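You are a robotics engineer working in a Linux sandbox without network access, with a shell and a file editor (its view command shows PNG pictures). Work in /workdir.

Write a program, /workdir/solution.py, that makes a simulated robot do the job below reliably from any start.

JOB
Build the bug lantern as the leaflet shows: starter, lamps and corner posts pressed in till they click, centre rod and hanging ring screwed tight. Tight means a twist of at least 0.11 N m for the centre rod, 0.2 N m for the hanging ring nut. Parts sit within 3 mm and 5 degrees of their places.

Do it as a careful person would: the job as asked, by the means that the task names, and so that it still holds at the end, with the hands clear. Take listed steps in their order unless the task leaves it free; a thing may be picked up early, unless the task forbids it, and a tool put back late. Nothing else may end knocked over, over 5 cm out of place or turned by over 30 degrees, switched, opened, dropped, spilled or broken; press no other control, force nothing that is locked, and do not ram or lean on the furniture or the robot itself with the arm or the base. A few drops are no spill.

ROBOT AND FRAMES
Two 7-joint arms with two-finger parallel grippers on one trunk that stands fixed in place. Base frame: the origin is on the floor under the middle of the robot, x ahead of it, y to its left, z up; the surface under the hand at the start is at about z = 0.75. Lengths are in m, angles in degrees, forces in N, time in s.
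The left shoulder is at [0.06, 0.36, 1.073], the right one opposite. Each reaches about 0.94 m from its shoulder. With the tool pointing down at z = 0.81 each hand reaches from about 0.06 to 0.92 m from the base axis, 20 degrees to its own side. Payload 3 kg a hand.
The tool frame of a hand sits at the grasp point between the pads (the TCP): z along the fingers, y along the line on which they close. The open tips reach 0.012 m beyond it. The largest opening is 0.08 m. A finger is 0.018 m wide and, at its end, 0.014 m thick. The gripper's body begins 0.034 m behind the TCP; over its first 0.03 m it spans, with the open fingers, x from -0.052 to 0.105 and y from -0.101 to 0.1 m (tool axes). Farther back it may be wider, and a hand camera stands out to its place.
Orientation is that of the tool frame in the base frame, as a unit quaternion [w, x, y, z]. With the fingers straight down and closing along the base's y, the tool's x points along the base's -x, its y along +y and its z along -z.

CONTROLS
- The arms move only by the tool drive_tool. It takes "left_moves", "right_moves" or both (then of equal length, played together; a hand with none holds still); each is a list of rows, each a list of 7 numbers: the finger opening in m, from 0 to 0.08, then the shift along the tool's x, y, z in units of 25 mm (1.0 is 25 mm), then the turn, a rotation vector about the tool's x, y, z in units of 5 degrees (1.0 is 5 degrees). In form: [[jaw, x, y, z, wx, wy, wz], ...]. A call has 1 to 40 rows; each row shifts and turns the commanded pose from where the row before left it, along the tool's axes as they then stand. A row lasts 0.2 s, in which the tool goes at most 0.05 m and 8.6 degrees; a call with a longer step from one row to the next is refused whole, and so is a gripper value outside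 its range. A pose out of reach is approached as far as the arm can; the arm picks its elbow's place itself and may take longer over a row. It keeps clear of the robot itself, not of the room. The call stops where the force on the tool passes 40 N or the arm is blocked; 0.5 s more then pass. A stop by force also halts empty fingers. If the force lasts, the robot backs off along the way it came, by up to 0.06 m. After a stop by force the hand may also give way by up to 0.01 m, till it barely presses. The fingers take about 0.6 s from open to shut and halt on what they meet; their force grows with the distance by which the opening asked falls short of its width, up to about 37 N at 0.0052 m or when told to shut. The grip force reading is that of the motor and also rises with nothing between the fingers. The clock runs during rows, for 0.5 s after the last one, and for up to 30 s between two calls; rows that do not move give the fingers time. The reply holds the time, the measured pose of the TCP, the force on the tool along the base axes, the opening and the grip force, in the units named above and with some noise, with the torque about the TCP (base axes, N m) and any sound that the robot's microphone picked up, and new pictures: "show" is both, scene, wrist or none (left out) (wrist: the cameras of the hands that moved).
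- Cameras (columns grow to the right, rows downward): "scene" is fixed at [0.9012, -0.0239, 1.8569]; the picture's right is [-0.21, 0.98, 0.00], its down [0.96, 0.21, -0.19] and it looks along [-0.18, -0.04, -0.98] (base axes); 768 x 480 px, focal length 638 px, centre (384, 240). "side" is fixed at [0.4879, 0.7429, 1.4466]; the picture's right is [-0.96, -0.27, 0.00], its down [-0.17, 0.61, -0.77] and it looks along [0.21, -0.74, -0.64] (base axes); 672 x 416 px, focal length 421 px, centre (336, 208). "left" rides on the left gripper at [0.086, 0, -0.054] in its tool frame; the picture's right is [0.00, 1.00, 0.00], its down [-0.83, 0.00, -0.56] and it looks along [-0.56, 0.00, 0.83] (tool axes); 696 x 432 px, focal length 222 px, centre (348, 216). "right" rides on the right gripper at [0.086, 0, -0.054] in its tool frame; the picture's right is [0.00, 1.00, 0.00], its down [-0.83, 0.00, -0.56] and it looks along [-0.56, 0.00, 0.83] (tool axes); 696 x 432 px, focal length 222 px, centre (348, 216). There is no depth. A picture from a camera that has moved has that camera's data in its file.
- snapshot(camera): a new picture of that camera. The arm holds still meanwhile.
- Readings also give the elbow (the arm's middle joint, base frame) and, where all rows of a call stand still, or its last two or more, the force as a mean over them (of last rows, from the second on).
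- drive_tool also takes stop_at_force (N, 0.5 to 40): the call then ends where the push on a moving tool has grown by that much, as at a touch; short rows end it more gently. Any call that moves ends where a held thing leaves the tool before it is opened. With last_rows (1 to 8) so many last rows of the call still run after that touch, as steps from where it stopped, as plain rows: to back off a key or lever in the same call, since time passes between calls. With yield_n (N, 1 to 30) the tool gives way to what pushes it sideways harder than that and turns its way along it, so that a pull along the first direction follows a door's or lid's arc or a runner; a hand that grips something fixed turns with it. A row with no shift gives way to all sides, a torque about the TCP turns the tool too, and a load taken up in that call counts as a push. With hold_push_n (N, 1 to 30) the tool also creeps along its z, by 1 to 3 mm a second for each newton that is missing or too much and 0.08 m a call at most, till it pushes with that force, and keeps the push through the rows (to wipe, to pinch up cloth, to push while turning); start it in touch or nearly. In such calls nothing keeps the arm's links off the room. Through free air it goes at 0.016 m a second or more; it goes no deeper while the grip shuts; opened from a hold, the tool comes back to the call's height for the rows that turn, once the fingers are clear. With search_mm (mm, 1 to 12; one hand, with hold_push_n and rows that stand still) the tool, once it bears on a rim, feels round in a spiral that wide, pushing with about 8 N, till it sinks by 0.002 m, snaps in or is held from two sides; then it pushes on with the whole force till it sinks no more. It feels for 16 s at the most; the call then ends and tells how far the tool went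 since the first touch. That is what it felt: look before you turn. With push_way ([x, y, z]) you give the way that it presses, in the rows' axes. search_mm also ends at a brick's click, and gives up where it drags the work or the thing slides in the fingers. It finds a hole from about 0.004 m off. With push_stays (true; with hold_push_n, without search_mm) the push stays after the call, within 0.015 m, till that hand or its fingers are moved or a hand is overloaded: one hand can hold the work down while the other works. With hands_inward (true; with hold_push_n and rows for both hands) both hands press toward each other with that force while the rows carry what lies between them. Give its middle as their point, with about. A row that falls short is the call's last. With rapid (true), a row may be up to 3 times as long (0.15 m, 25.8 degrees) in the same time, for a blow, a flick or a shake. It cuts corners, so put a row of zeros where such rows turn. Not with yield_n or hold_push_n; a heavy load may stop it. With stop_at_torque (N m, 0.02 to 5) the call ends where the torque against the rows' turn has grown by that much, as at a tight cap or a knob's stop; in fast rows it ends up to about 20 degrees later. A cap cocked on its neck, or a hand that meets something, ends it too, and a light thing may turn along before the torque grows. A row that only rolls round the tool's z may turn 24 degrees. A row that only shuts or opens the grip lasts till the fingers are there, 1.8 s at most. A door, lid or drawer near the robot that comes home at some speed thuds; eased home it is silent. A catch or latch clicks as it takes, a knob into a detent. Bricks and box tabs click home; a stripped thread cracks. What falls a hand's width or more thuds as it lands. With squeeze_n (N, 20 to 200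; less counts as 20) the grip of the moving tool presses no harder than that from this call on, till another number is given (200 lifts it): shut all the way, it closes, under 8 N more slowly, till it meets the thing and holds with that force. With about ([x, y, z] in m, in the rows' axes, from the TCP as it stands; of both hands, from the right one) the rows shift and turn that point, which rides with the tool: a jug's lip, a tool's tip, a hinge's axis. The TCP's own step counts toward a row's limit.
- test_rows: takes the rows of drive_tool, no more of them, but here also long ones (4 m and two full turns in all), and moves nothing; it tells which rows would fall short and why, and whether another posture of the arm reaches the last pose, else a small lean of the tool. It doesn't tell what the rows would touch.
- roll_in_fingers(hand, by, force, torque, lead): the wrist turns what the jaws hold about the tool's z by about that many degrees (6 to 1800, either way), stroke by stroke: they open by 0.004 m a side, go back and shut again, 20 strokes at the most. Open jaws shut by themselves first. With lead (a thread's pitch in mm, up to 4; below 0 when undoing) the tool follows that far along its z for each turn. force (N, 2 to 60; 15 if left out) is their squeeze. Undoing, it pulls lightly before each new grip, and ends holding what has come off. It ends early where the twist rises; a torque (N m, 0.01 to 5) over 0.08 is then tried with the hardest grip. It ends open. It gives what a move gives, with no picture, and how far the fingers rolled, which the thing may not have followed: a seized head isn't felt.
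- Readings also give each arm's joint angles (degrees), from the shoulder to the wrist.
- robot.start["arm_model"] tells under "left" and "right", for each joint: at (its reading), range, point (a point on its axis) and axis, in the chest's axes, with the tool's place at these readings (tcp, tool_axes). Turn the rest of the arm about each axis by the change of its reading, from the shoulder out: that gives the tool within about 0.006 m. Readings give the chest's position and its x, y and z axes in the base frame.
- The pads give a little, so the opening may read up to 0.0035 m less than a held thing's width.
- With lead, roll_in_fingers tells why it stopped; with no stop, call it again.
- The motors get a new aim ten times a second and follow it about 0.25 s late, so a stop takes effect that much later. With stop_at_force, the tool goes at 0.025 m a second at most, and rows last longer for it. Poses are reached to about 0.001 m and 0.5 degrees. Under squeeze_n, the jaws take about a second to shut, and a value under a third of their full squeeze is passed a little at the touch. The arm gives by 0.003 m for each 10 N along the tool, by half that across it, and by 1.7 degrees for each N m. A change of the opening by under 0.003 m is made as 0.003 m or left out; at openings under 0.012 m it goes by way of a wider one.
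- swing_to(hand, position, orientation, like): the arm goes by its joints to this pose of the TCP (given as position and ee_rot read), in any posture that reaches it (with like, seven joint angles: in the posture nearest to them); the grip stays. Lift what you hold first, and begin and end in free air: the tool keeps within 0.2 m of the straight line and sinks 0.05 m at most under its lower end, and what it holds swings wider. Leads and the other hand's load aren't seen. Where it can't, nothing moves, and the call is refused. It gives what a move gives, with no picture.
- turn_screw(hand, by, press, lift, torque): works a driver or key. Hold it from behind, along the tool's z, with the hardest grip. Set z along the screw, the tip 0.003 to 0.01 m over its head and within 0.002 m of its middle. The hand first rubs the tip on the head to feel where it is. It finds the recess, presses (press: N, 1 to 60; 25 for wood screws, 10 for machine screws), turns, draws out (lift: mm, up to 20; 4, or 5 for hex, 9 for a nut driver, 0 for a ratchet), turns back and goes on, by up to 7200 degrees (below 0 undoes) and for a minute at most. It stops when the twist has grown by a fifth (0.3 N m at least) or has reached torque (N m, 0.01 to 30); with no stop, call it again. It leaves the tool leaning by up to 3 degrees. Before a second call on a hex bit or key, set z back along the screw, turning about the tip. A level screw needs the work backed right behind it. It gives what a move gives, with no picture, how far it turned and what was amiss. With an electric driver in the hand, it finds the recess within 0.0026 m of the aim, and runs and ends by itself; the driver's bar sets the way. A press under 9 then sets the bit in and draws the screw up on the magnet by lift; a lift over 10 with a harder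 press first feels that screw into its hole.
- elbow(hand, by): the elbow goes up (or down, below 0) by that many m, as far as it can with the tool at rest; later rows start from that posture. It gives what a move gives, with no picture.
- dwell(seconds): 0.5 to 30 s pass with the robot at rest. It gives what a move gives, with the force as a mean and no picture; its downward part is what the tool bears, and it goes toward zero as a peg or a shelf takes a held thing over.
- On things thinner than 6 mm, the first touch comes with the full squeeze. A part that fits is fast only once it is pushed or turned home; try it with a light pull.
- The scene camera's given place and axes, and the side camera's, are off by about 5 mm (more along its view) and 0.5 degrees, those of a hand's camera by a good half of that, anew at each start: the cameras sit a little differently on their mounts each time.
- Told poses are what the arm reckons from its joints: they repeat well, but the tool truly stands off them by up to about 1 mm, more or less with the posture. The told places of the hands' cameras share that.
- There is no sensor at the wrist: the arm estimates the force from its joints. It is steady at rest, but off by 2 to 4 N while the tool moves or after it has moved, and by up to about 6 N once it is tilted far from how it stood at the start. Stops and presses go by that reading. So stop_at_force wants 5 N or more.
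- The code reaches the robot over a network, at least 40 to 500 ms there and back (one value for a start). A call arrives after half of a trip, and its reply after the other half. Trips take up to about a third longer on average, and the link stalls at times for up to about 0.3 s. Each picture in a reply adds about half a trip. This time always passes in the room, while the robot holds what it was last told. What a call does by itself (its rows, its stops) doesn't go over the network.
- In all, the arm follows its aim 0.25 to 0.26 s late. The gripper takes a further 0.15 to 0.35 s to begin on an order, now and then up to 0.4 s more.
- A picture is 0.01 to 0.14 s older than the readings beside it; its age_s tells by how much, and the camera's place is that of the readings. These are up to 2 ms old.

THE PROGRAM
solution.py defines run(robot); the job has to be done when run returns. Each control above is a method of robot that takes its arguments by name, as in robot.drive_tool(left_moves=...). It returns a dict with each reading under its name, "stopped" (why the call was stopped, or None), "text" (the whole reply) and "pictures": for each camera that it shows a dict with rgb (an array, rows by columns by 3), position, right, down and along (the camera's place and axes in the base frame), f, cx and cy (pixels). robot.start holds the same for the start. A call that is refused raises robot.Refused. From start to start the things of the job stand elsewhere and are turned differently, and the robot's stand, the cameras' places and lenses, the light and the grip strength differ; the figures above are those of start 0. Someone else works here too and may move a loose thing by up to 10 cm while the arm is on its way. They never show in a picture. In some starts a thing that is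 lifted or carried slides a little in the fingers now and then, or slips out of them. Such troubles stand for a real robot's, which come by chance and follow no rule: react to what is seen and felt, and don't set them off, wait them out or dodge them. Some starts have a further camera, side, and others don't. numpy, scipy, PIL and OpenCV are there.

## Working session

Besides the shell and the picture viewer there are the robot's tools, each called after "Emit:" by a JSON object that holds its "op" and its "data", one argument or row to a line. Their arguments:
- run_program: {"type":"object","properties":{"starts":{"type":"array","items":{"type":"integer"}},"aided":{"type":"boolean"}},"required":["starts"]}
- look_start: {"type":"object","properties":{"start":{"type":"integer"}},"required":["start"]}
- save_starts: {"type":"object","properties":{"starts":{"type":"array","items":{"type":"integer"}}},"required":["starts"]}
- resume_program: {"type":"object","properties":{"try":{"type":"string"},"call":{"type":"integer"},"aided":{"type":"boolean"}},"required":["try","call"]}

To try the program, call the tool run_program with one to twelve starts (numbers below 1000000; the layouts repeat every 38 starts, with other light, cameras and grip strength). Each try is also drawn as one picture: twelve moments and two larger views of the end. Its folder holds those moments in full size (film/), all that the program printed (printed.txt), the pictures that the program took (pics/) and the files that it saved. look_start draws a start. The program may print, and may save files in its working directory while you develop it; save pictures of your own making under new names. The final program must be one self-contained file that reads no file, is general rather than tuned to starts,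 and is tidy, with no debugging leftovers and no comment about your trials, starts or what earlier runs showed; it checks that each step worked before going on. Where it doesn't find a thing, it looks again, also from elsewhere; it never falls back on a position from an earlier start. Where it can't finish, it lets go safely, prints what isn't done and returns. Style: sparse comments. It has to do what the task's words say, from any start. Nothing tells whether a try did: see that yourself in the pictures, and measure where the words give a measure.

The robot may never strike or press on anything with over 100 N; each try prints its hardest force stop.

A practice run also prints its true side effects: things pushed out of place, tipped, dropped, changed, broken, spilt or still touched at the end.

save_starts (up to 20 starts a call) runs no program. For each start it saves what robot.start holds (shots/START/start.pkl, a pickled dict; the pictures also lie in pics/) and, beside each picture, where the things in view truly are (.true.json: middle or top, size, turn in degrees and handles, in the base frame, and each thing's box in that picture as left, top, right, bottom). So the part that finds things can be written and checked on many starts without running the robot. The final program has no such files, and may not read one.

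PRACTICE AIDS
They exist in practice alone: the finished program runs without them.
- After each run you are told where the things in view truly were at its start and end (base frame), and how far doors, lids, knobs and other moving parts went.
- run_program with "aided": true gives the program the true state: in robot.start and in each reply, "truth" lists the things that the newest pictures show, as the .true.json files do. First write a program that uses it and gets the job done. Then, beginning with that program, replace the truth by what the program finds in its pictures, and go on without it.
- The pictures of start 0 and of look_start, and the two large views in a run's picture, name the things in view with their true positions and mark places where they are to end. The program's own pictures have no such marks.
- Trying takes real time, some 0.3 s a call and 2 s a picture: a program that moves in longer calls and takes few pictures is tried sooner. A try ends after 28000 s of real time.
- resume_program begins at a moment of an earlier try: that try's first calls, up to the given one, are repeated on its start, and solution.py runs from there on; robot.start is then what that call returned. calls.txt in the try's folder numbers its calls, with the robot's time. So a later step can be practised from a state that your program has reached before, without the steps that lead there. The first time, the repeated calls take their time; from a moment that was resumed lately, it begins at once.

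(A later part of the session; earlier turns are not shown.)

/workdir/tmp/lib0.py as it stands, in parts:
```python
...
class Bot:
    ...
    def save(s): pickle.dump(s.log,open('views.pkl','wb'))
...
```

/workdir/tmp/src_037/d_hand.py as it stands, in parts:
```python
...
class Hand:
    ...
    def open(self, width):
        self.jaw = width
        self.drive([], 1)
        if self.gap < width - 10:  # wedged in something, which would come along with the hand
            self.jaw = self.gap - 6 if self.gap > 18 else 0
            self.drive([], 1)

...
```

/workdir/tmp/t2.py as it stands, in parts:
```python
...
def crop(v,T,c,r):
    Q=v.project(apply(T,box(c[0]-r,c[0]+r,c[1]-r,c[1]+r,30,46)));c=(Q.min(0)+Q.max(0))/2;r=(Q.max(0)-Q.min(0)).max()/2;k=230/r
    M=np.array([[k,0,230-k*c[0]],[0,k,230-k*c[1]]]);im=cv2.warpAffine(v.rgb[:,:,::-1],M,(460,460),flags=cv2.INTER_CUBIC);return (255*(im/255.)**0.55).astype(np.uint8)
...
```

Emit:
{"op": "run_program", "data": {
  "starts": [1060,1061,1062,1063,1064,1065,1066,1067,1068,1069,1070,1071]
}}

```text
start 1060: the program ran to its end; ended at 1301 s after 661 calls; force stops 0; side effects: none; picture: runs/037_start1060/film.png
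truly, at the start (base frame, m): bug lantern base middle [0.763, 0.049, 0.773], turned -94.0 degrees; guard panel middle [0.668, 0.458, 0.806], turned 0.0 degrees; guard panel middle [0.668, 0.408, 0.806], turned 0.0 degrees; guard panel middle [0.668, 0.358, 0.806], turned 0.0 degrees; guard panel middle [0.668, 0.308, 0.806], turned 0.0 degrees; wire grid middle [0.668, 0.254, 0.804], turned 0.0 degrees; wire grid middle [0.668, 0.204, 0.804], turned 0.0 degrees; lantern roof middle [0.685, -0.162, 0.772], turned 0.0 degrees; corner post middle [0.795, 0.21, 0.814], turned 0.0 degrees; corner post middle [0.795, 0.29, 0.814], turned 0.0 degrees; corner post middle [0.795, 0.37, 0.814], turned 0.0 degrees; corner post middle [0.795, 0.45, 0.814], turned 0.0 degrees; violet lamp middle [0.904, -0.226, 0.758], turned 71.0 degrees; violet lamp middle [0.865, -0.375, 0.758], turned 86.0 degrees; lamp starter middle [0.62, -0.355, 0.771], turned 0.0 degrees; centre rod middle [0.805, -0.275, 0.834], turned 0.0 degrees
truly, at the end (base frame, m): bug lantern base middle [0.655, 0.052, 0.773], turned -91.0 degrees; guard panel middle [0.588, 0.052, 0.846], turned -91.0 degrees; guard panel middle [0.655, 0.117, 0.846], turned -1.0 degrees; guard panel middle [0.653, -0.015, 0.846], turned -1.0 degrees; guard panel middle [0.72, 0.05, 0.846], turned 89.0 degrees; wire grid middle [0.682, 0.051, 0.83], turned 89.0 degrees; wire grid middle [0.629, 0.052, 0.83], turned -91.0 degrees; lantern roof middle [0.655, 0.05, 0.912], turned -1.0 degrees; corner post middle [0.59, 0.119, 0.84], turned -1.0 degrees; corner post middle [0.72, -0.015, 0.84], turned -2.0 degrees; corner post middle [0.588, -0.013, 0.84], turned -1.0 degrees; corner post middle [0.722, 0.117, 0.84],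 turned -90.0 degrees; violet lamp middle [0.655, 0.018, 0.833], turned 89.0 degrees; violet lamp middle [0.656, 0.086, 0.833], turned 89.0 degrees; lamp starter middle [0.607, 0.052, 0.797], turned 74.0 degrees; centre rod middle [0.655, 0.052, 0.86], turned 59.0 degrees

start 1061: the program ran to its end; ended at 1422 s after 650 calls; force stops 0; side effects: none; picture: runs/037_start1061/film.png
truly, at the start (base frame, m): bug lantern base middle [0.686, 0.046, 0.773], turned -175.0 degrees; guard panel middle [0.668, 0.458, 0.806], turned 0.0 degrees; guard panel middle [0.668, 0.408, 0.806], turned 0.0 degrees; guard panel middle [0.668, 0.358, 0.806], turned 0.0 degrees; guard panel middle [0.668, 0.308, 0.806], turned 0.0 degrees; wire grid middle [0.668, 0.254, 0.804], turned 0.0 degrees; wire grid middle [0.668, 0.204, 0.804], turned 0.0 degrees; lantern roof middle [0.685, -0.162, 0.772], turned 0.0 degrees; corner post middle [0.795, 0.21, 0.814], turned 0.0 degrees; corner post middle [0.795, 0.29, 0.814], turned 0.0 degrees; corner post middle [0.795, 0.37, 0.814], turned 0.0 degrees; corner post middle [0.795, 0.45, 0.814], turned 0.0 degrees; violet lamp middle [0.709, -0.441, 0.758], turned 174.0 degrees; violet lamp middle [0.898, -0.245, 0.758], turned -106.0 degrees; lamp starter middle [0.62, -0.355, 0.771], turned 0.0 degrees; centre rod middle [0.805, -0.275, 0.834], turned 0.0 degrees
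truly, at the end (base frame, m): bug lantern base middle [0.656, 0.052, 0.773], turned 179.0 degrees; guard panel middle [0.657, 0.117, 0.846], turned -1.0 degrees; guard panel middle [0.722, 0.05, 0.846], turned -91.0 degrees; guard panel middle [0.59, 0.052, 0.846], turned -91.0 degrees; guard panel middle [0.655, -0.015, 0.846], turned -1.0 degrees; wire grid middle [0.657, 0.08, 0.83], turned 179.0 degrees; wire grid middle [0.656, 0.023, 0.83], turned -1.0 degrees; lantern roof middle [0.656, 0.051, 0.912], turned -1.0 degrees; corner post middle [0.72, -0.016, 0.84], turned -1.0 degrees; corner post middle [0.591, 0.119, 0.84], turned -1.0 degrees; corner post middle [0.588, -0.013, 0.84], turned -1.0 degrees; corner post middle [0.723, 0.116, 0.84], turned -1.0 degrees; violet lamp middle [0.622, 0.052, 0.833], turned -180.0 degrees; violet lamp middle [0.69, 0.051, 0.833], turned 179.0 degrees; lamp starter middle [0.657, 0.1, 0.797], turned 50.0 degrees; centre rod middle [0.656, 0.052, 0.86], turned 59.0 degrees

start 1062: the program ran to its end; ended at 1145 s after 590 calls; force stops 0; side effects: none; picture: runs/037_start1062/film.png
truly, at the start (base frame, m): bug lantern base middle [0.718, 0.006, 0.773], turned -83.0 degrees; guard panel middle [0.668, 0.408, 0.806], turned 0.0 degrees; guard panel middle [0.668, 0.358, 0.806], turned 0.0 degrees; guard panel middle [0.668, 0.308, 0.806], turned 0.0 degrees; guard panel middle [0.668, 0.258, 0.806], turned 0.0 degrees; wire grid middle [0.668, 0.204, 0.804], turned 0.0 degrees; wire grid middle [0.668, 0.154, 0.804], turned 0.0 degrees; lantern roof middle [0.685, -0.212, 0.772], turned 0.0 degrees; corner post middle [0.795, 0.16, 0.814], turned 0.0 degrees; corner post middle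 [0.795, 0.24, 0.814], turned 0.0 degrees; corner post middle [0.795, 0.32, 0.814], turned 0.0 degrees; corner post middle [0.795, 0.4, 0.814], turned 0.0 degrees; violet lamp middle [0.728, -0.423, 0.806], turned 82.0 degrees; violet lamp middle [0.802, -0.426, 0.806], turned -1.0 degrees; lamp starter middle [0.62, -0.405, 0.771], turned 0.0 degrees; centre rod middle [0.805, -0.325, 0.834], turned 0.0 degrees
truly, at the end (base frame, m): bug lantern base middle [0.656, -0.011, 0.773], turned -97.0 degrees; guard panel middle [0.591, -0.003, 0.846], turned -97.0 degrees; guard panel middle [0.663, 0.054, 0.846], turned -7.0 degrees; guard panel middle [0.648, -0.076, 0.846], turned -7.0 degrees; guard panel middle [0.721, -0.019, 0.846], turned 83.0 degrees; wire grid middle [0.629, -0.008, 0.83], turned 83.0 degrees; wire grid middle [0.687, -0.014, 0.83], turned 83.0 degrees; lantern roof middle [0.655, -0.01, 0.912], turned 83.0 degrees; corner post middle [0.729, 0.047, 0.84], turned -7.0 degrees; corner post middle [0.713, -0.084, 0.84], turned -7.0 degrees; corner post middle [0.598, 0.063, 0.84], turned -7.0 degrees; corner post middle [0.582, -0.068, 0.84], turned -97.0 degrees; violet lamp middle [0.66, 0.023, 0.833], turned 83.0 degrees; violet lamp middle [0.652, -0.045, 0.833], turned -97.0 degrees; lamp starter middle [0.608, -0.005, 0.797], turned 96.0 degrees; centre rod middle [0.656, -0.011, 0.86], turned 54.0 degrees

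start 1063: the program ran to its end; ended at 1179 s after 607 calls; force stops 0; side effects: none; picture: runs/037_start1063/film.png
truly, at the start (base frame, m): bug lantern base middle [0.713, 0.05, 0.773], turned 79.0 degrees; guard panel middle [0.668, 0.458, 0.806], turned 0.0 degrees; guard panel middle [0.668, 0.408, 0.806], turned 0.0 degrees; guard panel middle [0.668, 0.358, 0.806], turned 0.0 degrees; guard panel middle [0.668, 0.308, 0.806], turned 0.0 degrees; wire grid middle [0.668, 0.254, 0.804], turned 0.0 degrees; wire grid middle [0.668, 0.204, 0.804], turned 0.0 degrees; lantern roof middle [0.685, -0.162, 0.772], turned 0.0 degrees; corner post middle [0.795, 0.21, 0.814], turned 0.0 degrees; corner post middle [0.795, 0.29, 0.814], turned 0.0 degrees; corner post middle [0.795, 0.37, 0.814], turned 0.0 degrees; corner post middle [0.795, 0.45, 0.814], turned 0.0 degrees; violet lamp middle [0.786, -0.38, 0.806], turned 99.0 degrees; violet lamp middle [0.897, -0.326, 0.758], turned -134.0 degrees; lamp starter middle [0.62, -0.355, 0.771], turned 0.0 degrees; centre rod middle [0.805, -0.275, 0.834], turned 0.0 degrees
truly, at the end (base frame, m): bug lantern base middle [0.657, 0.048, 0.773], turned 89.0 degrees; guard panel middle [0.592, 0.05, 0.846], turned -91.0 degrees; guard panel middle [0.659, 0.114, 0.846], turned -1.0 degrees; guard panel middle [0.657, -0.017, 0.846], turned -1.0 degrees; guard panel middle [0.723, 0.048, 0.846], turned 89.0 degrees; wire grid middle [0.686, 0.048, 0.83], turned 89.0 degrees; wire grid middle [0.628, 0.048, 0.83], turned -91.0 degrees; lantern roof middle [0.656, 0.047, 0.912], turned -1.0 degrees; corner post middle [0.722, -0.019, 0.84], turned 0.0 degrees; corner post middle [0.592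, 0.115, 0.84], turned -1.0 degrees; corner post middle [0.59, -0.017, 0.84], turned -1.0 degrees; corner post middle [0.724, 0.113, 0.84], turned -91.0 degrees; violet lamp middle [0.657, 0.082, 0.833], turned -91.0 degrees; violet lamp middle [0.656, 0.014, 0.833], turned -91.0 degrees; lamp starter middle [0.705, 0.047, 0.797], turned -94.0 degrees; centre rod middle [0.657, 0.048, 0.86], turned 59.0 degrees

start 1064: the program ran to its end; ended at 1392 s after 728 calls; force stops 0; side effects: none; picture: runs/037_start1064/film.png
truly, at the start (base frame, m): bug lantern base middle [0.753, 0.0, 0.773], turned -80.0 degrees; guard panel middle [0.668, 0.408, 0.806], turned 0.0 degrees; guard panel middle [0.668, 0.358, 0.806], turned 0.0 degrees; guard panel middle [0.668, 0.308, 0.806], turned 0.0 degrees; guard panel middle [0.668, 0.258, 0.806], turned 0.0 degrees; wire grid middle [0.668, 0.204, 0.804], turned 0.0 degrees; wire grid middle [0.668, 0.154, 0.804], turned 0.0 degrees; lantern roof middle [0.685, -0.212, 0.772], turned 0.0 degrees; corner post middle [0.795, 0.16, 0.814], turned 0.0 degrees; corner post middle [0.795, 0.24, 0.814], turned 0.0 degrees; corner post middle [0.795, 0.32, 0.814], turned 0.0 degrees; corner post middle [0.795, 0.4, 0.814], turned 0.0 degrees; violet lamp middle [0.91, -0.414, 0.758], turned 38.0 degrees; violet lamp middle [0.807, -0.427, 0.806], turned -85.0 degrees; lamp starter middle [0.62, -0.405, 0.771], turned 0.0 degrees; centre rod middle [0.805, -0.325, 0.834], turned 0.0 degrees
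truly, at the end (base frame, m): bug lantern base middle [0.655, -0.002, 0.773], turned -92.0 degrees; guard panel middle [0.589, 0.0, 0.846], turned -92.0 degrees; guard panel middle [0.657, 0.063, 0.846], turned -2.0 degrees; guard panel middle [0.654, -0.067, 0.846], turned -2.0 degrees; guard panel middle [0.721, -0.004, 0.846], turned 88.0 degrees; wire grid middle [0.684, -0.003, 0.83], turned 88.0 degrees; wire grid middle [0.626, -0.001, 0.83], turned -92.0 degrees; lantern roof middle [0.655, -0.003, 0.912], turned 88.0 degrees; corner post middle [0.723, 0.062, 0.84], turned -2.0 degrees; corner post middle [0.719, -0.07, 0.84], turned -2.0 degrees; corner post middle [0.591, 0.066, 0.84], turned -2.0 degrees; corner post middle [0.587, -0.066, 0.84], turned -92.0 degrees; violet lamp middle [0.654, -0.036, 0.833], turned -92.0 degrees; violet lamp middle [0.656, 0.032, 0.833], turned -92.0 degrees; lamp starter middle [0.607, 0.0, 0.797], turned 90.0 degrees; centre rod middle [0.655, -0.002, 0.86], turned 59.0 degrees

start 1065: the program ran to its end; ended at 1507 s after 718 calls; force stops 0; side effects: none; picture: runs/037_start1065/film.png
truly, at the start (base frame, m): bug lantern base middle [0.716, 0.094, 0.773], turned -92.0 degrees; guard panel middle [0.668, 0.508, 0.806], turned 0.0 degrees; guard panel middle [0.668, 0.458, 0.806], turned 0.0 degrees; guard panel middle [0.668, 0.408, 0.806], turned 0.0 degrees; guard panel middle [0.668, 0.358, 0.806], turned 0.0 degrees; wire grid middle [0.668, 0.304, 0.804], turned 0.0 degrees; wire grid middle [0.668, 0.254, 0.804], turned 0.0 degrees; lantern roof middle [0.657, -0.124, 0.772], turned 90.0 degrees; corner post middle [0.795, 0.26, 0.814], turned 0.0 degrees; corner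 post middle [0.795, 0.34, 0.814], turned 0.0 degrees; corner post middle [0.795, 0.42, 0.814], turned 0.0 degrees; corner post middle [0.795, 0.5, 0.814], turned 0.0 degrees; violet lamp middle [0.89, -0.207, 0.758], turned 97.0 degrees; violet lamp middle [0.755, -0.387, 0.758], turned -175.0 degrees; lamp starter middle [0.61, -0.303, 0.771], turned 0.0 degrees; centre rod middle [0.795, -0.223, 0.834], turned 0.0 degrees
truly, at the end (base frame, m): bug lantern base middle [0.653, 0.094, 0.773], turned -94.0 degrees; guard panel middle [0.649, 0.028, 0.846], turned -4.0 degrees; guard panel middle [0.658, 0.16, 0.846], turned -4.0 degrees; guard panel middle [0.587, 0.097, 0.846], turned -94.0 degrees; guard panel middle [0.719, 0.089, 0.846], turned -94.0 degrees; wire grid middle [0.682, 0.092, 0.83], turned 86.0 degrees; wire grid middle [0.624, 0.095, 0.83], turned 87.0 degrees; lantern roof middle [0.654, 0.092, 0.912], turned 86.0 degrees; corner post middle [0.715, 0.024, 0.84], turned -3.0 degrees; corner post middle [0.592, 0.164, 0.84], turned -4.0 degrees; corner post middle [0.583, 0.032, 0.84], turned -3.0 degrees; corner post middle [0.723, 0.156, 0.84], turned -4.0 degrees; violet lamp middle [0.651, 0.06, 0.833], turned -93.0 degrees; violet lamp middle [0.656, 0.128, 0.833], turned 87.0 degrees; lamp starter middle [0.605, 0.097, 0.797], turned 74.0 degrees; centre rod middle [0.653, 0.094, 0.86], turned 56.0 degrees

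start 1066: the program ran to its end; ended at 1839 s after 859 calls; force stops 0; side effects: none; picture: runs/037_start1066/film.png
truly, at the start (base frame, m): bug lantern base middle [0.732, 0.065, 0.773], turned -91.0 degrees; guard panel middle [0.668, 0.458, 0.806], turned 0.0 degrees; guard panel middle [0.668, 0.408, 0.806], turned 0.0 degrees; guard panel middle [0.668, 0.358, 0.806], turned 0.0 degrees; guard panel middle [0.668, 0.308, 0.806], turned 0.0 degrees; wire grid middle [0.668, 0.254, 0.804], turned 0.0 degrees; wire grid middle [0.668, 0.204, 0.804], turned 0.0 degrees; lantern roof middle [0.678, -0.172, 0.772], turned 0.0 degrees; corner post middle [0.795, 0.21, 0.814], turned 0.0 degrees; corner post middle [0.795, 0.29, 0.814], turned 0.0 degrees; corner post middle [0.795, 0.37, 0.814], turned 0.0 degrees; corner post middle [0.795, 0.45, 0.814], turned 0.0 degrees; violet lamp middle [0.902, -0.394, 0.758], turned 48.0 degrees; violet lamp middle [0.916, -0.192, 0.758], turned 70.0 degrees; lamp starter middle [0.612, -0.365, 0.771], turned 0.0 degrees; centre rod middle [0.797, -0.286, 0.834], turned 0.0 degrees
truly, at the end (base frame, m): bug lantern base middle [0.656, 0.022, 0.773], turned -93.0 degrees; guard panel middle [0.59, 0.026, 0.846], turned -93.0 degrees; guard panel middle [0.66, 0.089, 0.846], turned -3.0 degrees; guard panel middle [0.652, -0.044, 0.846], turned -3.0 degrees; guard panel middle [0.723, 0.019, 0.846], turned 87.0 degrees; wire grid middle [0.685, 0.021, 0.83], turned 87.0 degrees; wire grid middle [0.627, 0.023, 0.83], turned -93.0 degrees; lantern roof middle [0.657, 0.022, 0.912], turned -4.0 degrees; corner post middle [0.718, -0.048, 0.84], turned -3.0 degrees; corner post middle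 [0.594, 0.092, 0.84], turned 177.0 degrees; corner post middle [0.726, 0.084, 0.84], turned -93.0 degrees; corner post middle [0.586, -0.04, 0.84], turned 176.0 degrees; violet lamp middle [0.658, 0.056, 0.833], turned 87.0 degrees; violet lamp middle [0.654, -0.012, 0.833], turned 87.0 degrees; lamp starter middle [0.608, 0.025, 0.797], turned 93.0 degrees; centre rod middle [0.656, 0.022, 0.86], turned 57.0 degrees

start 1067: the program ran to its end; ended at 1336 s after 677 calls; force stops 0; side effects: none; picture: runs/037_start1067/film.png
truly, at the start (base frame, m): bug lantern base middle [0.693, 0.056, 0.773], turned -91.0 degrees; guard panel middle [0.668, 0.458, 0.806], turned 0.0 degrees; guard panel middle [0.668, 0.408, 0.806], turned 0.0 degrees; guard panel middle [0.668, 0.358, 0.806], turned 0.0 degrees; guard panel middle [0.668, 0.308, 0.806], turned 0.0 degrees; wire grid middle [0.668, 0.254, 0.804], turned 0.0 degrees; wire grid middle [0.668, 0.204, 0.804], turned 0.0 degrees; lantern roof middle [0.685, -0.162, 0.772], turned 0.0 degrees; corner post middle [0.795, 0.21, 0.814], turned 0.0 degrees; corner post middle [0.795, 0.29, 0.814], turned 0.0 degrees; corner post middle [0.795, 0.37, 0.814], turned 0.0 degrees; corner post middle [0.795, 0.45, 0.814], turned 0.0 degrees; violet lamp middle [0.874, -0.203, 0.758], turned -99.0 degrees; violet lamp middle [0.879, -0.329, 0.758], turned -112.0 degrees; lamp starter middle [0.62, -0.355, 0.771], turned 0.0 degrees; centre rod middle [0.805, -0.275, 0.834], turned 0.0 degrees
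truly, at the end (base frame, m): bug lantern base middle [0.655, 0.052, 0.773], turned -93.0 degrees; guard panel middle [0.722, 0.048, 0.846], turned -93.0 degrees; guard panel middle [0.59, 0.055, 0.846], turned -93.0 degrees; guard panel middle [0.659, 0.117, 0.846], turned -3.0 degrees; guard panel middle [0.652, -0.015, 0.846], turned -3.0 degrees; wire grid middle [0.684, 0.05, 0.83], turned -93.0 degrees; wire grid middle [0.626, 0.053, 0.83], turned 87.0 degrees; lantern roof middle [0.656, 0.051, 0.912], turned -3.0 degrees; corner post middle [0.725, 0.114, 0.84], turned -3.0 degrees; corner post middle [0.718, -0.018, 0.84], turned -3.0 degrees; corner post middle [0.593, 0.121, 0.84], turned -3.0 degrees; corner post middle [0.586, -0.011, 0.84], turned -3.0 degrees; violet lamp middle [0.653, 0.018, 0.833], turned 86.0 degrees; violet lamp middle [0.657, 0.085, 0.833], turned 86.0 degrees; lamp starter middle [0.607, 0.054, 0.797], turned 63.0 degrees; centre rod middle [0.655, 0.051, 0.86], turned 57.0 degrees

start 1068: the program ran to its end; ended at 2397 s after 940 calls; force stops 0; side effects: none; picture: runs/037_start1068/film.png
truly, at the start (base frame, m): bug lantern base middle [0.756, -0.008, 0.773], turned -92.0 degrees; guard panel middle [0.718, 0.408, 0.806], turned 0.0 degrees; guard panel middle [0.718, 0.358, 0.806], turned 0.0 degrees; guard panel middle [0.718, 0.308, 0.806], turned 0.0 degrees; guard panel middle [0.718, 0.258, 0.806], turned 0.0 degrees; wire grid middle [0.718, 0.204, 0.804], turned 0.0 degrees; wire grid middle [0.718, 0.154, 0.804], turned 0.0 degrees; lantern roof middle [0.735, -0.212, 0.772], turned 0.0 degrees; corner post middle [0.845, 0.16, 0.814], turned 0.0 degrees; corner post middle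 [0.845, 0.24, 0.814], turned 0.0 degrees; corner post middle [0.845, 0.32, 0.814], turned 0.0 degrees; corner post middle [0.845, 0.4, 0.814], turned 0.0 degrees; violet lamp middle [0.797, -0.487, 0.758], turned 175.0 degrees; violet lamp middle [0.953, -0.419, 0.758], turned -78.0 degrees; lamp starter middle [0.67, -0.405, 0.771], turned 0.0 degrees; centre rod middle [0.855, -0.325, 0.834], turned 0.0 degrees
truly, at the end (base frame, m): bug lantern base middle [0.704, -0.001, 0.773], turned -91.0 degrees; guard panel middle [0.587, 0.427, 0.753], turned 11.0 degrees; guard panel middle [0.704, -0.067, 0.846], turned 179.0 degrees; guard panel middle [0.703, 0.138, 0.774], turned 92.0 degrees; guard panel middle [0.77, -0.001, 0.846], turned 90.0 degrees; wire grid middle [0.733, -0.002, 0.83], turned -91.0 degrees; wire grid middle [0.676, -0.001, 0.83], turned -91.0 degrees; lantern roof middle [0.706, -0.001, 0.912], turned -1.0 degrees; corner post middle [0.77, -0.068, 0.84], turned -1.0 degrees; corner post middle [0.638, -0.066, 0.84], turned -1.0 degrees; corner post middle [0.771, 0.064, 0.84], turned -1.0 degrees; corner post middle [0.639, 0.066, 0.84], turned -1.0 degrees; violet lamp middle [0.705, 0.033, 0.833], turned -89.0 degrees; violet lamp middle [0.704, -0.035, 0.833], turned -89.0 degrees; lamp starter middle [0.656, 0.0, 0.797], turned 72.0 degrees; centre rod middle [0.705, -0.001, 0.86], turned 59.0 degrees

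start 1069: the program ran to its end; ended at 1329 s after 609 calls; force stops 0; side effects: none; picture: runs/037_start1069/film.png
truly, at the start (base frame, m): bug lantern base middle [0.736, 0.157, 0.773], turned -83.0 degrees; guard panel middle [0.668, 0.558, 0.806], turned 0.0 degrees; guard panel middle [0.668, 0.508, 0.806], turned 0.0 degrees; guard panel middle [0.668, 0.458, 0.806], turned 0.0 degrees; guard panel middle [0.668, 0.408, 0.806], turned 0.0 degrees; wire grid middle [0.668, 0.354, 0.804], turned 0.0 degrees; wire grid middle [0.668, 0.304, 0.804], turned 0.0 degrees; lantern roof middle [0.685, -0.062, 0.772], turned 0.0 degrees; corner post middle [0.795, 0.31, 0.814], turned 0.0 degrees; corner post middle [0.795, 0.39, 0.814], turned 0.0 degrees; corner post middle [0.795, 0.47, 0.814], turned 0.0 degrees; corner post middle [0.795, 0.55, 0.814], turned 0.0 degrees; violet lamp middle [0.895, -0.125, 0.758], turned -97.0 degrees; violet lamp middle [0.878, -0.186, 0.802], turned -118.0 degrees; lamp starter middle [0.62, -0.255, 0.771], turned 0.0 degrees; centre rod middle [0.805, -0.175, 0.834], turned 0.0 degrees
truly, at the end (base frame, m): bug lantern base middle [0.647, 0.148, 0.773], turned -95.0 degrees; guard panel middle [0.582, 0.153, 0.846], turned -95.0 degrees; guard panel middle [0.653, 0.213, 0.846], turned -5.0 degrees; guard panel middle [0.643, 0.082, 0.846], turned -5.0 degrees; guard panel middle [0.713, 0.143, 0.846], turned -95.0 degrees; wire grid middle [0.679, 0.146, 0.83], turned -95.0 degrees; wire grid middle [0.621, 0.15, 0.83], turned 85.0 degrees; lantern roof middle [0.649, 0.148, 0.912], turned -5.0 degrees; corner post middle [0.587, 0.219, 0.84], turned -4.0 degrees; corner post middle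 [0.576, 0.087, 0.84], turned -5.0 degrees; corner post middle [0.708, 0.077, 0.84], turned -95.0 degrees; violet lamp middle [0.65, 0.181, 0.833], turned 85.0 degrees; violet lamp middle [0.645, 0.114, 0.833], turned -94.0 degrees; lamp starter middle [0.599, 0.151, 0.797], turned 139.0 degrees; centre rod middle [0.647, 0.148, 0.86], turned 56.0 degrees; hanging ring nut middle [0.647, 0.148, 0.954], turned 66.0 degrees

start 1070: the program ran to its end; ended at 1165 s after 632 calls; force stops 0; side effects: none; picture: runs/037_start1070/film.png
truly, at the start (base frame, m): bug lantern base middle [0.688, 0.095, 0.773], turned -96.0 degrees; guard panel middle [0.668, 0.508, 0.806], turned 0.0 degrees; guard panel middle [0.668, 0.458, 0.806], turned 0.0 degrees; guard panel middle [0.668, 0.408, 0.806], turned 0.0 degrees; guard panel middle [0.668, 0.358, 0.806], turned 0.0 degrees; wire grid middle [0.668, 0.304, 0.804], turned 0.0 degrees; wire grid middle [0.668, 0.254, 0.804], turned 0.0 degrees; lantern roof middle [0.685, -0.112, 0.772], turned 0.0 degrees; corner post middle [0.795, 0.26, 0.814], turned 0.0 degrees; corner post middle [0.795, 0.34, 0.814], turned 0.0 degrees; corner post middle [0.795, 0.42, 0.814], turned 0.0 degrees; corner post middle [0.795, 0.5, 0.814], turned 0.0 degrees; violet lamp middle [0.878, -0.263, 0.802], turned -175.0 degrees; violet lamp middle [0.911, -0.175, 0.758], turned 80.0 degrees; lamp starter middle [0.62, -0.305, 0.771], turned 0.0 degrees; centre rod middle [0.805, -0.225, 0.834], turned 0.0 degrees
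truly, at the end (base frame, m): bug lantern base middle [0.657, 0.102, 0.773], turned -92.0 degrees; guard panel middle [0.591, 0.104, 0.846], turned -93.0 degrees; guard panel middle [0.66, 0.167, 0.846], turned -2.0 degrees; guard panel middle [0.654, 0.036, 0.846], turned -2.0 degrees; guard panel middle [0.722, 0.099, 0.846], turned -92.0 degrees; wire grid middle [0.686, 0.101, 0.83], turned -92.0 degrees; wire grid middle [0.628, 0.103, 0.83], turned 88.0 degrees; lantern roof middle [0.657, 0.101, 0.912], turned -2.0 degrees; corner post middle [0.726, 0.165, 0.84], turned -2.0 degrees; corner post middle [0.594, 0.171, 0.84], turned -2.0 degrees; corner post middle [0.588, 0.039, 0.84], turned -2.0 degrees; corner post middle [0.72, 0.034, 0.84], turned -92.0 degrees; violet lamp middle [0.658, 0.136, 0.833], turned 88.0 degrees; violet lamp middle [0.656, 0.068, 0.833], turned 88.0 degrees; centre rod middle [0.657, 0.102, 0.86], turned 58.0 degrees; hanging ring nut middle [0.657, 0.102, 0.954], turned 158.0 degrees

start 1071: the program ran to its end; ended at 1345 s after 660 calls; force stops 0; side effects: none; picture: runs/037_start1071/film.png
truly, at the start (base frame, m): bug lantern base middle [0.76, 0.048, 0.773], turned -102.0 degrees; guard panel middle [0.668, 0.458, 0.806], turned 0.0 degrees; guard panel middle [0.668, 0.408, 0.806], turned 0.0 degrees; guard panel middle [0.668, 0.358, 0.806], turned 0.0 degrees; guard panel middle [0.668, 0.308, 0.806], turned 0.0 degrees; wire grid middle [0.668, 0.254, 0.804], turned 0.0 degrees; wire grid middle [0.668, 0.204, 0.804], turned 0.0 degrees; lantern roof middle [0.737, -0.153, 0.772], turned -178.0 degrees; corner post middle [0.795, 0.21, 0.814], turned 0.0 degrees; corner post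 middle [0.795, 0.29, 0.814], turned 0.0 degrees; corner post middle [0.795, 0.37, 0.814], turned 0.0 degrees; corner post middle [0.795, 0.45, 0.814], turned 0.0 degrees; violet lamp middle [0.862, -0.363, 0.758], turned 79.0 degrees; violet lamp middle [0.905, -0.259, 0.758], turned 113.0 degrees; lamp starter middle [0.62, -0.355, 0.771], turned 0.0 degrees; centre rod middle [0.805, -0.275, 0.834], turned 0.0 degrees
truly, at the end (base frame, m): bug lantern base middle [0.656, 0.047, 0.773], turned -91.0 degrees; guard panel middle [0.59, 0.049, 0.846], turned -91.0 degrees; guard panel middle [0.656, 0.114, 0.846], turned -1.0 degrees; guard panel middle [0.655, -0.019, 0.846], turned -1.0 degrees; guard panel middle [0.722, 0.047, 0.846], turned 89.0 degrees; wire grid middle [0.685, 0.047, 0.83], turned 89.0 degrees; wire grid middle [0.626, 0.047, 0.83], turned -91.0 degrees; lantern roof middle [0.656, 0.047, 0.912], turned 179.0 degrees; corner post middle [0.721, -0.02, 0.84], turned -1.0 degrees; corner post middle [0.591, 0.114, 0.84], turned -1.0 degrees; corner post middle [0.589, -0.018, 0.84], turned -1.0 degrees; corner post middle [0.723, 0.112, 0.84], turned -91.0 degrees; violet lamp middle [0.655, 0.013, 0.833], turned -90.0 degrees; violet lamp middle [0.656, 0.081, 0.833], turned 90.0 degrees; lamp starter middle [0.608, 0.048, 0.797], turned 89.0 degrees; centre rod middle [0.656, 0.047, 0.86], turned 59.0 degrees
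```

View /workdir/runs/037_start1068/film.png

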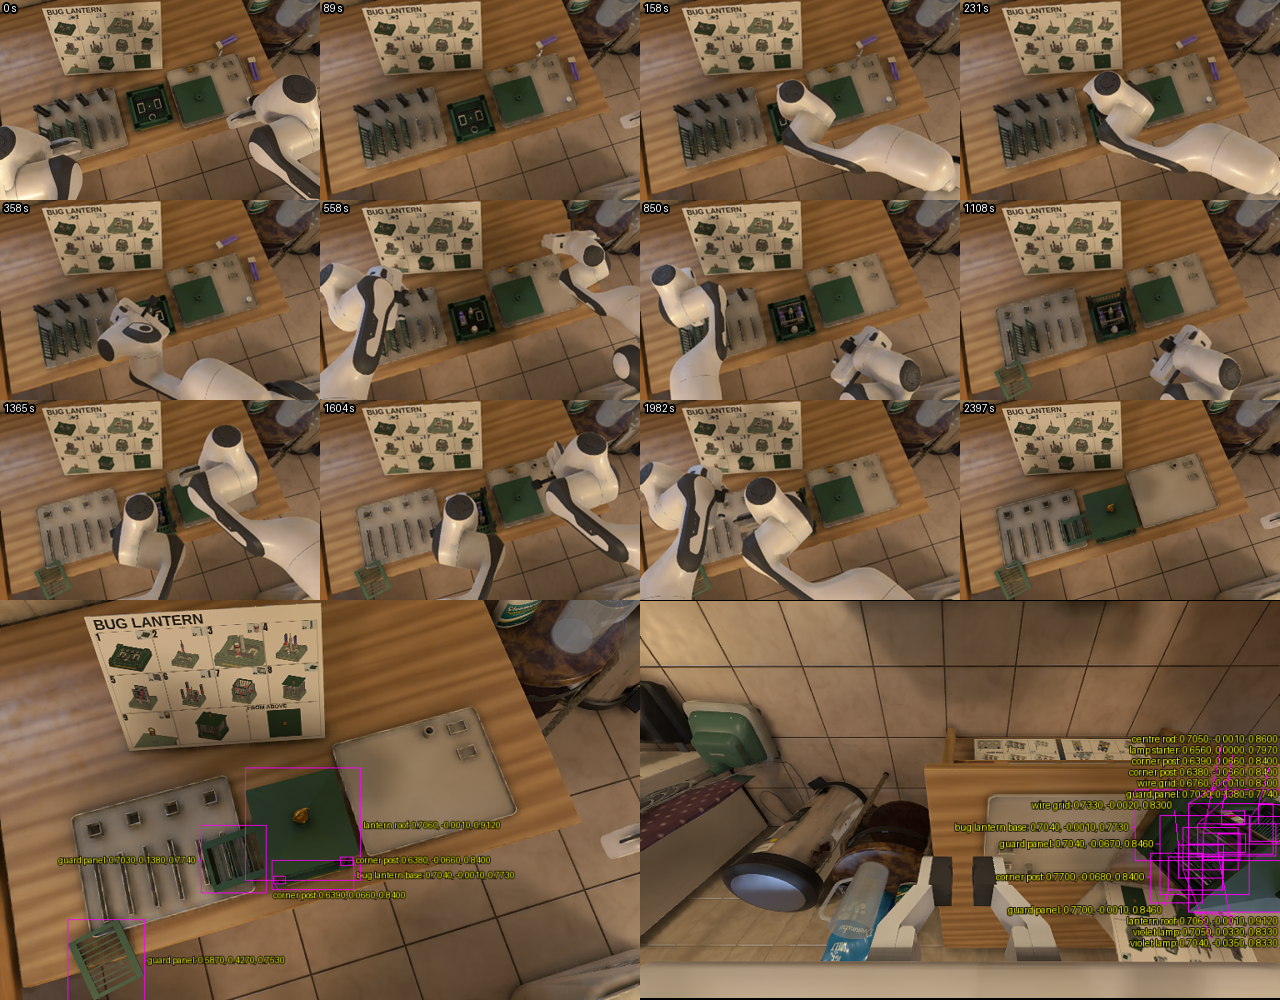

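```bash
cd /workdir; cat runs/037_start*/printed.txt; python3 - <<'E'
from PIL import Image, ImageDraw
import glob
o=Image.new('RGB',(4*480,3*300))
for i,s in enumerate(range(1060,1072)):
    im=Image.open(f'runs/037_start{s}/film.png').convert('RGB').crop((0,600,640,1000)).resize((480,300),Image.LANCZOS)
    ImageDraw.Draw(im).text((5,5),str(s),fill=(255,255,255)); o.paste(im,((i%4)*480,(i//4)*300))
o.save('tmp/ends.png')
E
ls runs/037_start1068/pics | grep png | tail -150 | sed 's/.png//' | tr '\n' ' '; sed -n 446,520p src/f_job.py
```

```text
437_left 438_right 440_left 447_left 448_right 459_left 460_right 462_left 469_left 470_right 480_left 481_right 484_left 493_left 494_right 496_left 497_right 506_left 507_right 509_left 518_left 519_right 524_left 525_right 527_left 537_left 539_left 542_left 544_left 546_left 548_left 550_left 554_right 556_right 558_right 562_left 571_left 572_right 574_left 575_right 580_left 581_right 586_left 587_right 597_left 598_right 600_left 601_right 607_left 608_right 613_left 614_right 616_left 623_left 624_right 629_left 630_right 632_right 635_right 637_right 639_right 643_right 645_right 648_right 650_right 652_right 654_right 664_right 666_right 668_right 671_right 675_right 677_right 679_right 681_right 684_right 686_right 696_right 698_right 700_right 702_right 707_right 709_right 711_right 713_right 715_right 717_right 722_right 724_right 726_right 728_right 730_right 732_right 734_right 736_right 738_right 740_right 743_left 745_left 747_left 750_right 752_right 754_right 759_left 761_left 763_left 765_left 768_left 770_left 774_left 783_left 785_left 786_right 796_right 797_left 799_right 800_left 803_right 804_left 809_right 810_left 812_right 819_right 820_left 823_left 825_left 831_right 832_left 837_right 838_left 840_right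 844_right 852_right 854_right 861_right 863_right 865_right 869_right 876_right 878_right 885_right 887_right 889_right 896_right 897_left 904_right 905_left 908_right 910_right 978_right     def line_up(self, hand, watcher, placing):
        """Brings the held part just over its seat. Returns the tool's pose for letting go."""
        part = hand.part
        for _ in range(3):
            self.measure(hand, watcher, placing.holder)
            goal = above(placing.holder.pose @ placing.seat, placing.early) @ inv(part.place)
            if not self.placings(hand, part, [hand.grip], placing.holder, [placing.seat])[0]:
                raise Setback(f'the {part.kind.name} has shifted in the fingers')
            sideways, angle = np.linalg.norm((goal - hand.pose)[:2, 3]), apart(goal, hand.pose)[1]
            note('  line up', (goal - hand.pose)[:3, 3], round(angle, 1))  # dev
            over = above(goal, part.kind.depth + 8 - placing.early)
            hand.move(over, still=2)
            if max(apart(over, hand.pose)) > 3:
                self.failed.append((hand, goal))
                raise Setback(f'the seat of the {part.kind.name} is out of reach')
            if sideways < 2.5 and angle < 2:
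                break
        return goal

    @staticmethod
    def enter(hand, goal, placing, fastening):
        """Lowers the held part into its seat and makes it fast there. Returns whether that worked."""
        part, clicks, idle = hand.part, hand.clicks, hand.force
        beyond, slack = 0 if placing.early else 3, 5 if fastening == 'press' else min(2.7, 0.55 * part.kind.depth)
        short = hand.lower(goal, beyond, slack)
        note('  lowered', round(short, 1))  # dev
        if slack < short < 60 and hand.clicks == clicks:  # higher up, feeling about would only twist a panel
            hand.feel()
            short = hand.lower(above(hand.pose, (goal - hand.pose)[2, 3]), beyond, slack)
            note('  felt', round(short, 1), (hand.pose - goal)[:2, 3])  # dev
        if short > slack:
            return False
        if fastening == 'press':
            hand.press(clicks, idle)
            note('  pressed', hand.clicks - clicks)  # dev
            return hand.clicks > clicks or hand.tug()
        if fastening == 'screw':
            hand.move(*[spun(above(hand.pose, -1), part.pose[:3, 3], Z, -a) for a in np.linspace(0, FIRST_TURN, 13)])
        return True

    def turn_over(self, hand):
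        """Takes the held part's other end to be its foot."""
        hand.part.place = hand.taken = hand.part.place @ hand.part.kind.turns[-1]
        hand.grip = replace(hand.grip, tool=inv(hand.taken))
        self.failed.clear()

    def insert(self, hand, placing):
        part, kind, holder = hand.part, hand.part.kind, placing.holder
        fastening = kind.fastening if holder is self.base else 'loose'
        end = placing.seat @ turn(Z, -FIRST_TURN * (fastening == 'screw'))
        goals = [holder.pose @ seat @ inv(part.place) for seat in (placing.seat, end)]
        log_placing(self, hand, placing)  # dev
        self.travel(hand, above(goals[0], kind.depth + 20))
        watcher = self.watcher(hand, goals) if holder is self.base else None
        for _ in range(3):
            goal = self.line_up(hand, watcher, placing)
            if self.enter(hand, goal, placing, fastening):
                break
            hand.missed = True
            hand.lift(max(8, (goal - hand.pose)[2, 3] + kind.depth + 8))
        else:
            self.failed.append((hand, goal))
            if kind.shape is POST and part.tumbled:
                self.turn_over(hand)
            raise Setback(f'the {kind.name} does not go in')
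        self.let_go(hand, holder)
        part.place, part.turned, part.twists = end, FIRST_TURN, ()
        hand.lift(45)
        if self.showing(part, [self.look(h) for h in (hand, watcher) if h]) < CREDIT:
            self.look_again(part)
        part.done = part.holder is self.base and fastening != 'screw'
        note('DONE' if part.holder is self.base else 'BACK', kind.name)  # dev

    def centre_on(self, hand, part):
        """Looks at the lantern from the opposite side as well, so that the camera's errors cancel out."""
```

View /workdir/tmp/ends.png

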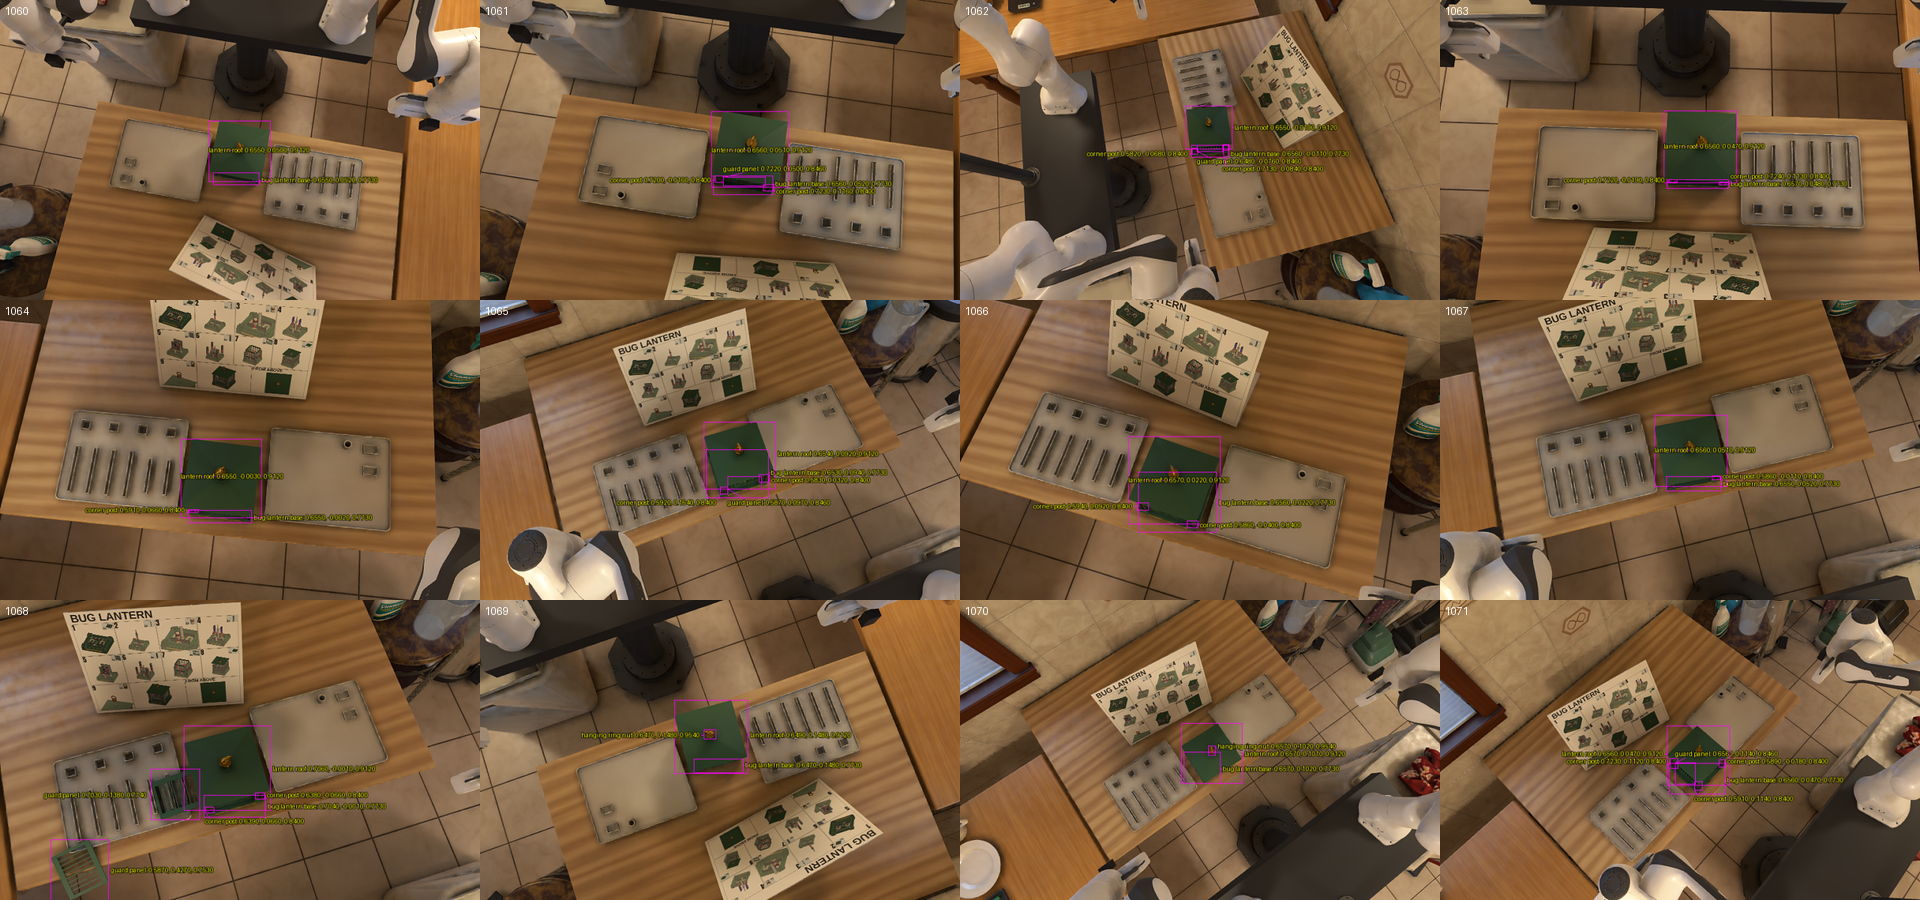

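```bash
cd /workdir; cat > tmp/sheet2.py <<'E'
import sys,glob
from PIL import Image, ImageDraw
run=sys.argv[1]; ns=sys.argv[2:]
W,H=464,288
o=Image.new('RGB',(4*W,(len(ns)+3)//4*H))
for i,n in enumerate(ns):
    f=glob.glob(f'runs/{run}/pics/{int(n):03d}_*.png')[0]
    im=Image.open(f).convert('RGB').resize((W,H),Image.LANCZOS); ImageDraw.Draw(im).text((5,5),f.split('/')[-1],fill=(255,255,0)); o.paste(im,((i%4)*W,(i//4)*H))
o.save('tmp/chk.png')
E
python3 tmp/sheet2.py 037_start1068 527 537 539 544 562 586 613 616 629 632 654 664 686 696 722 774 783 785 796 809
```

```text
(no output)
```

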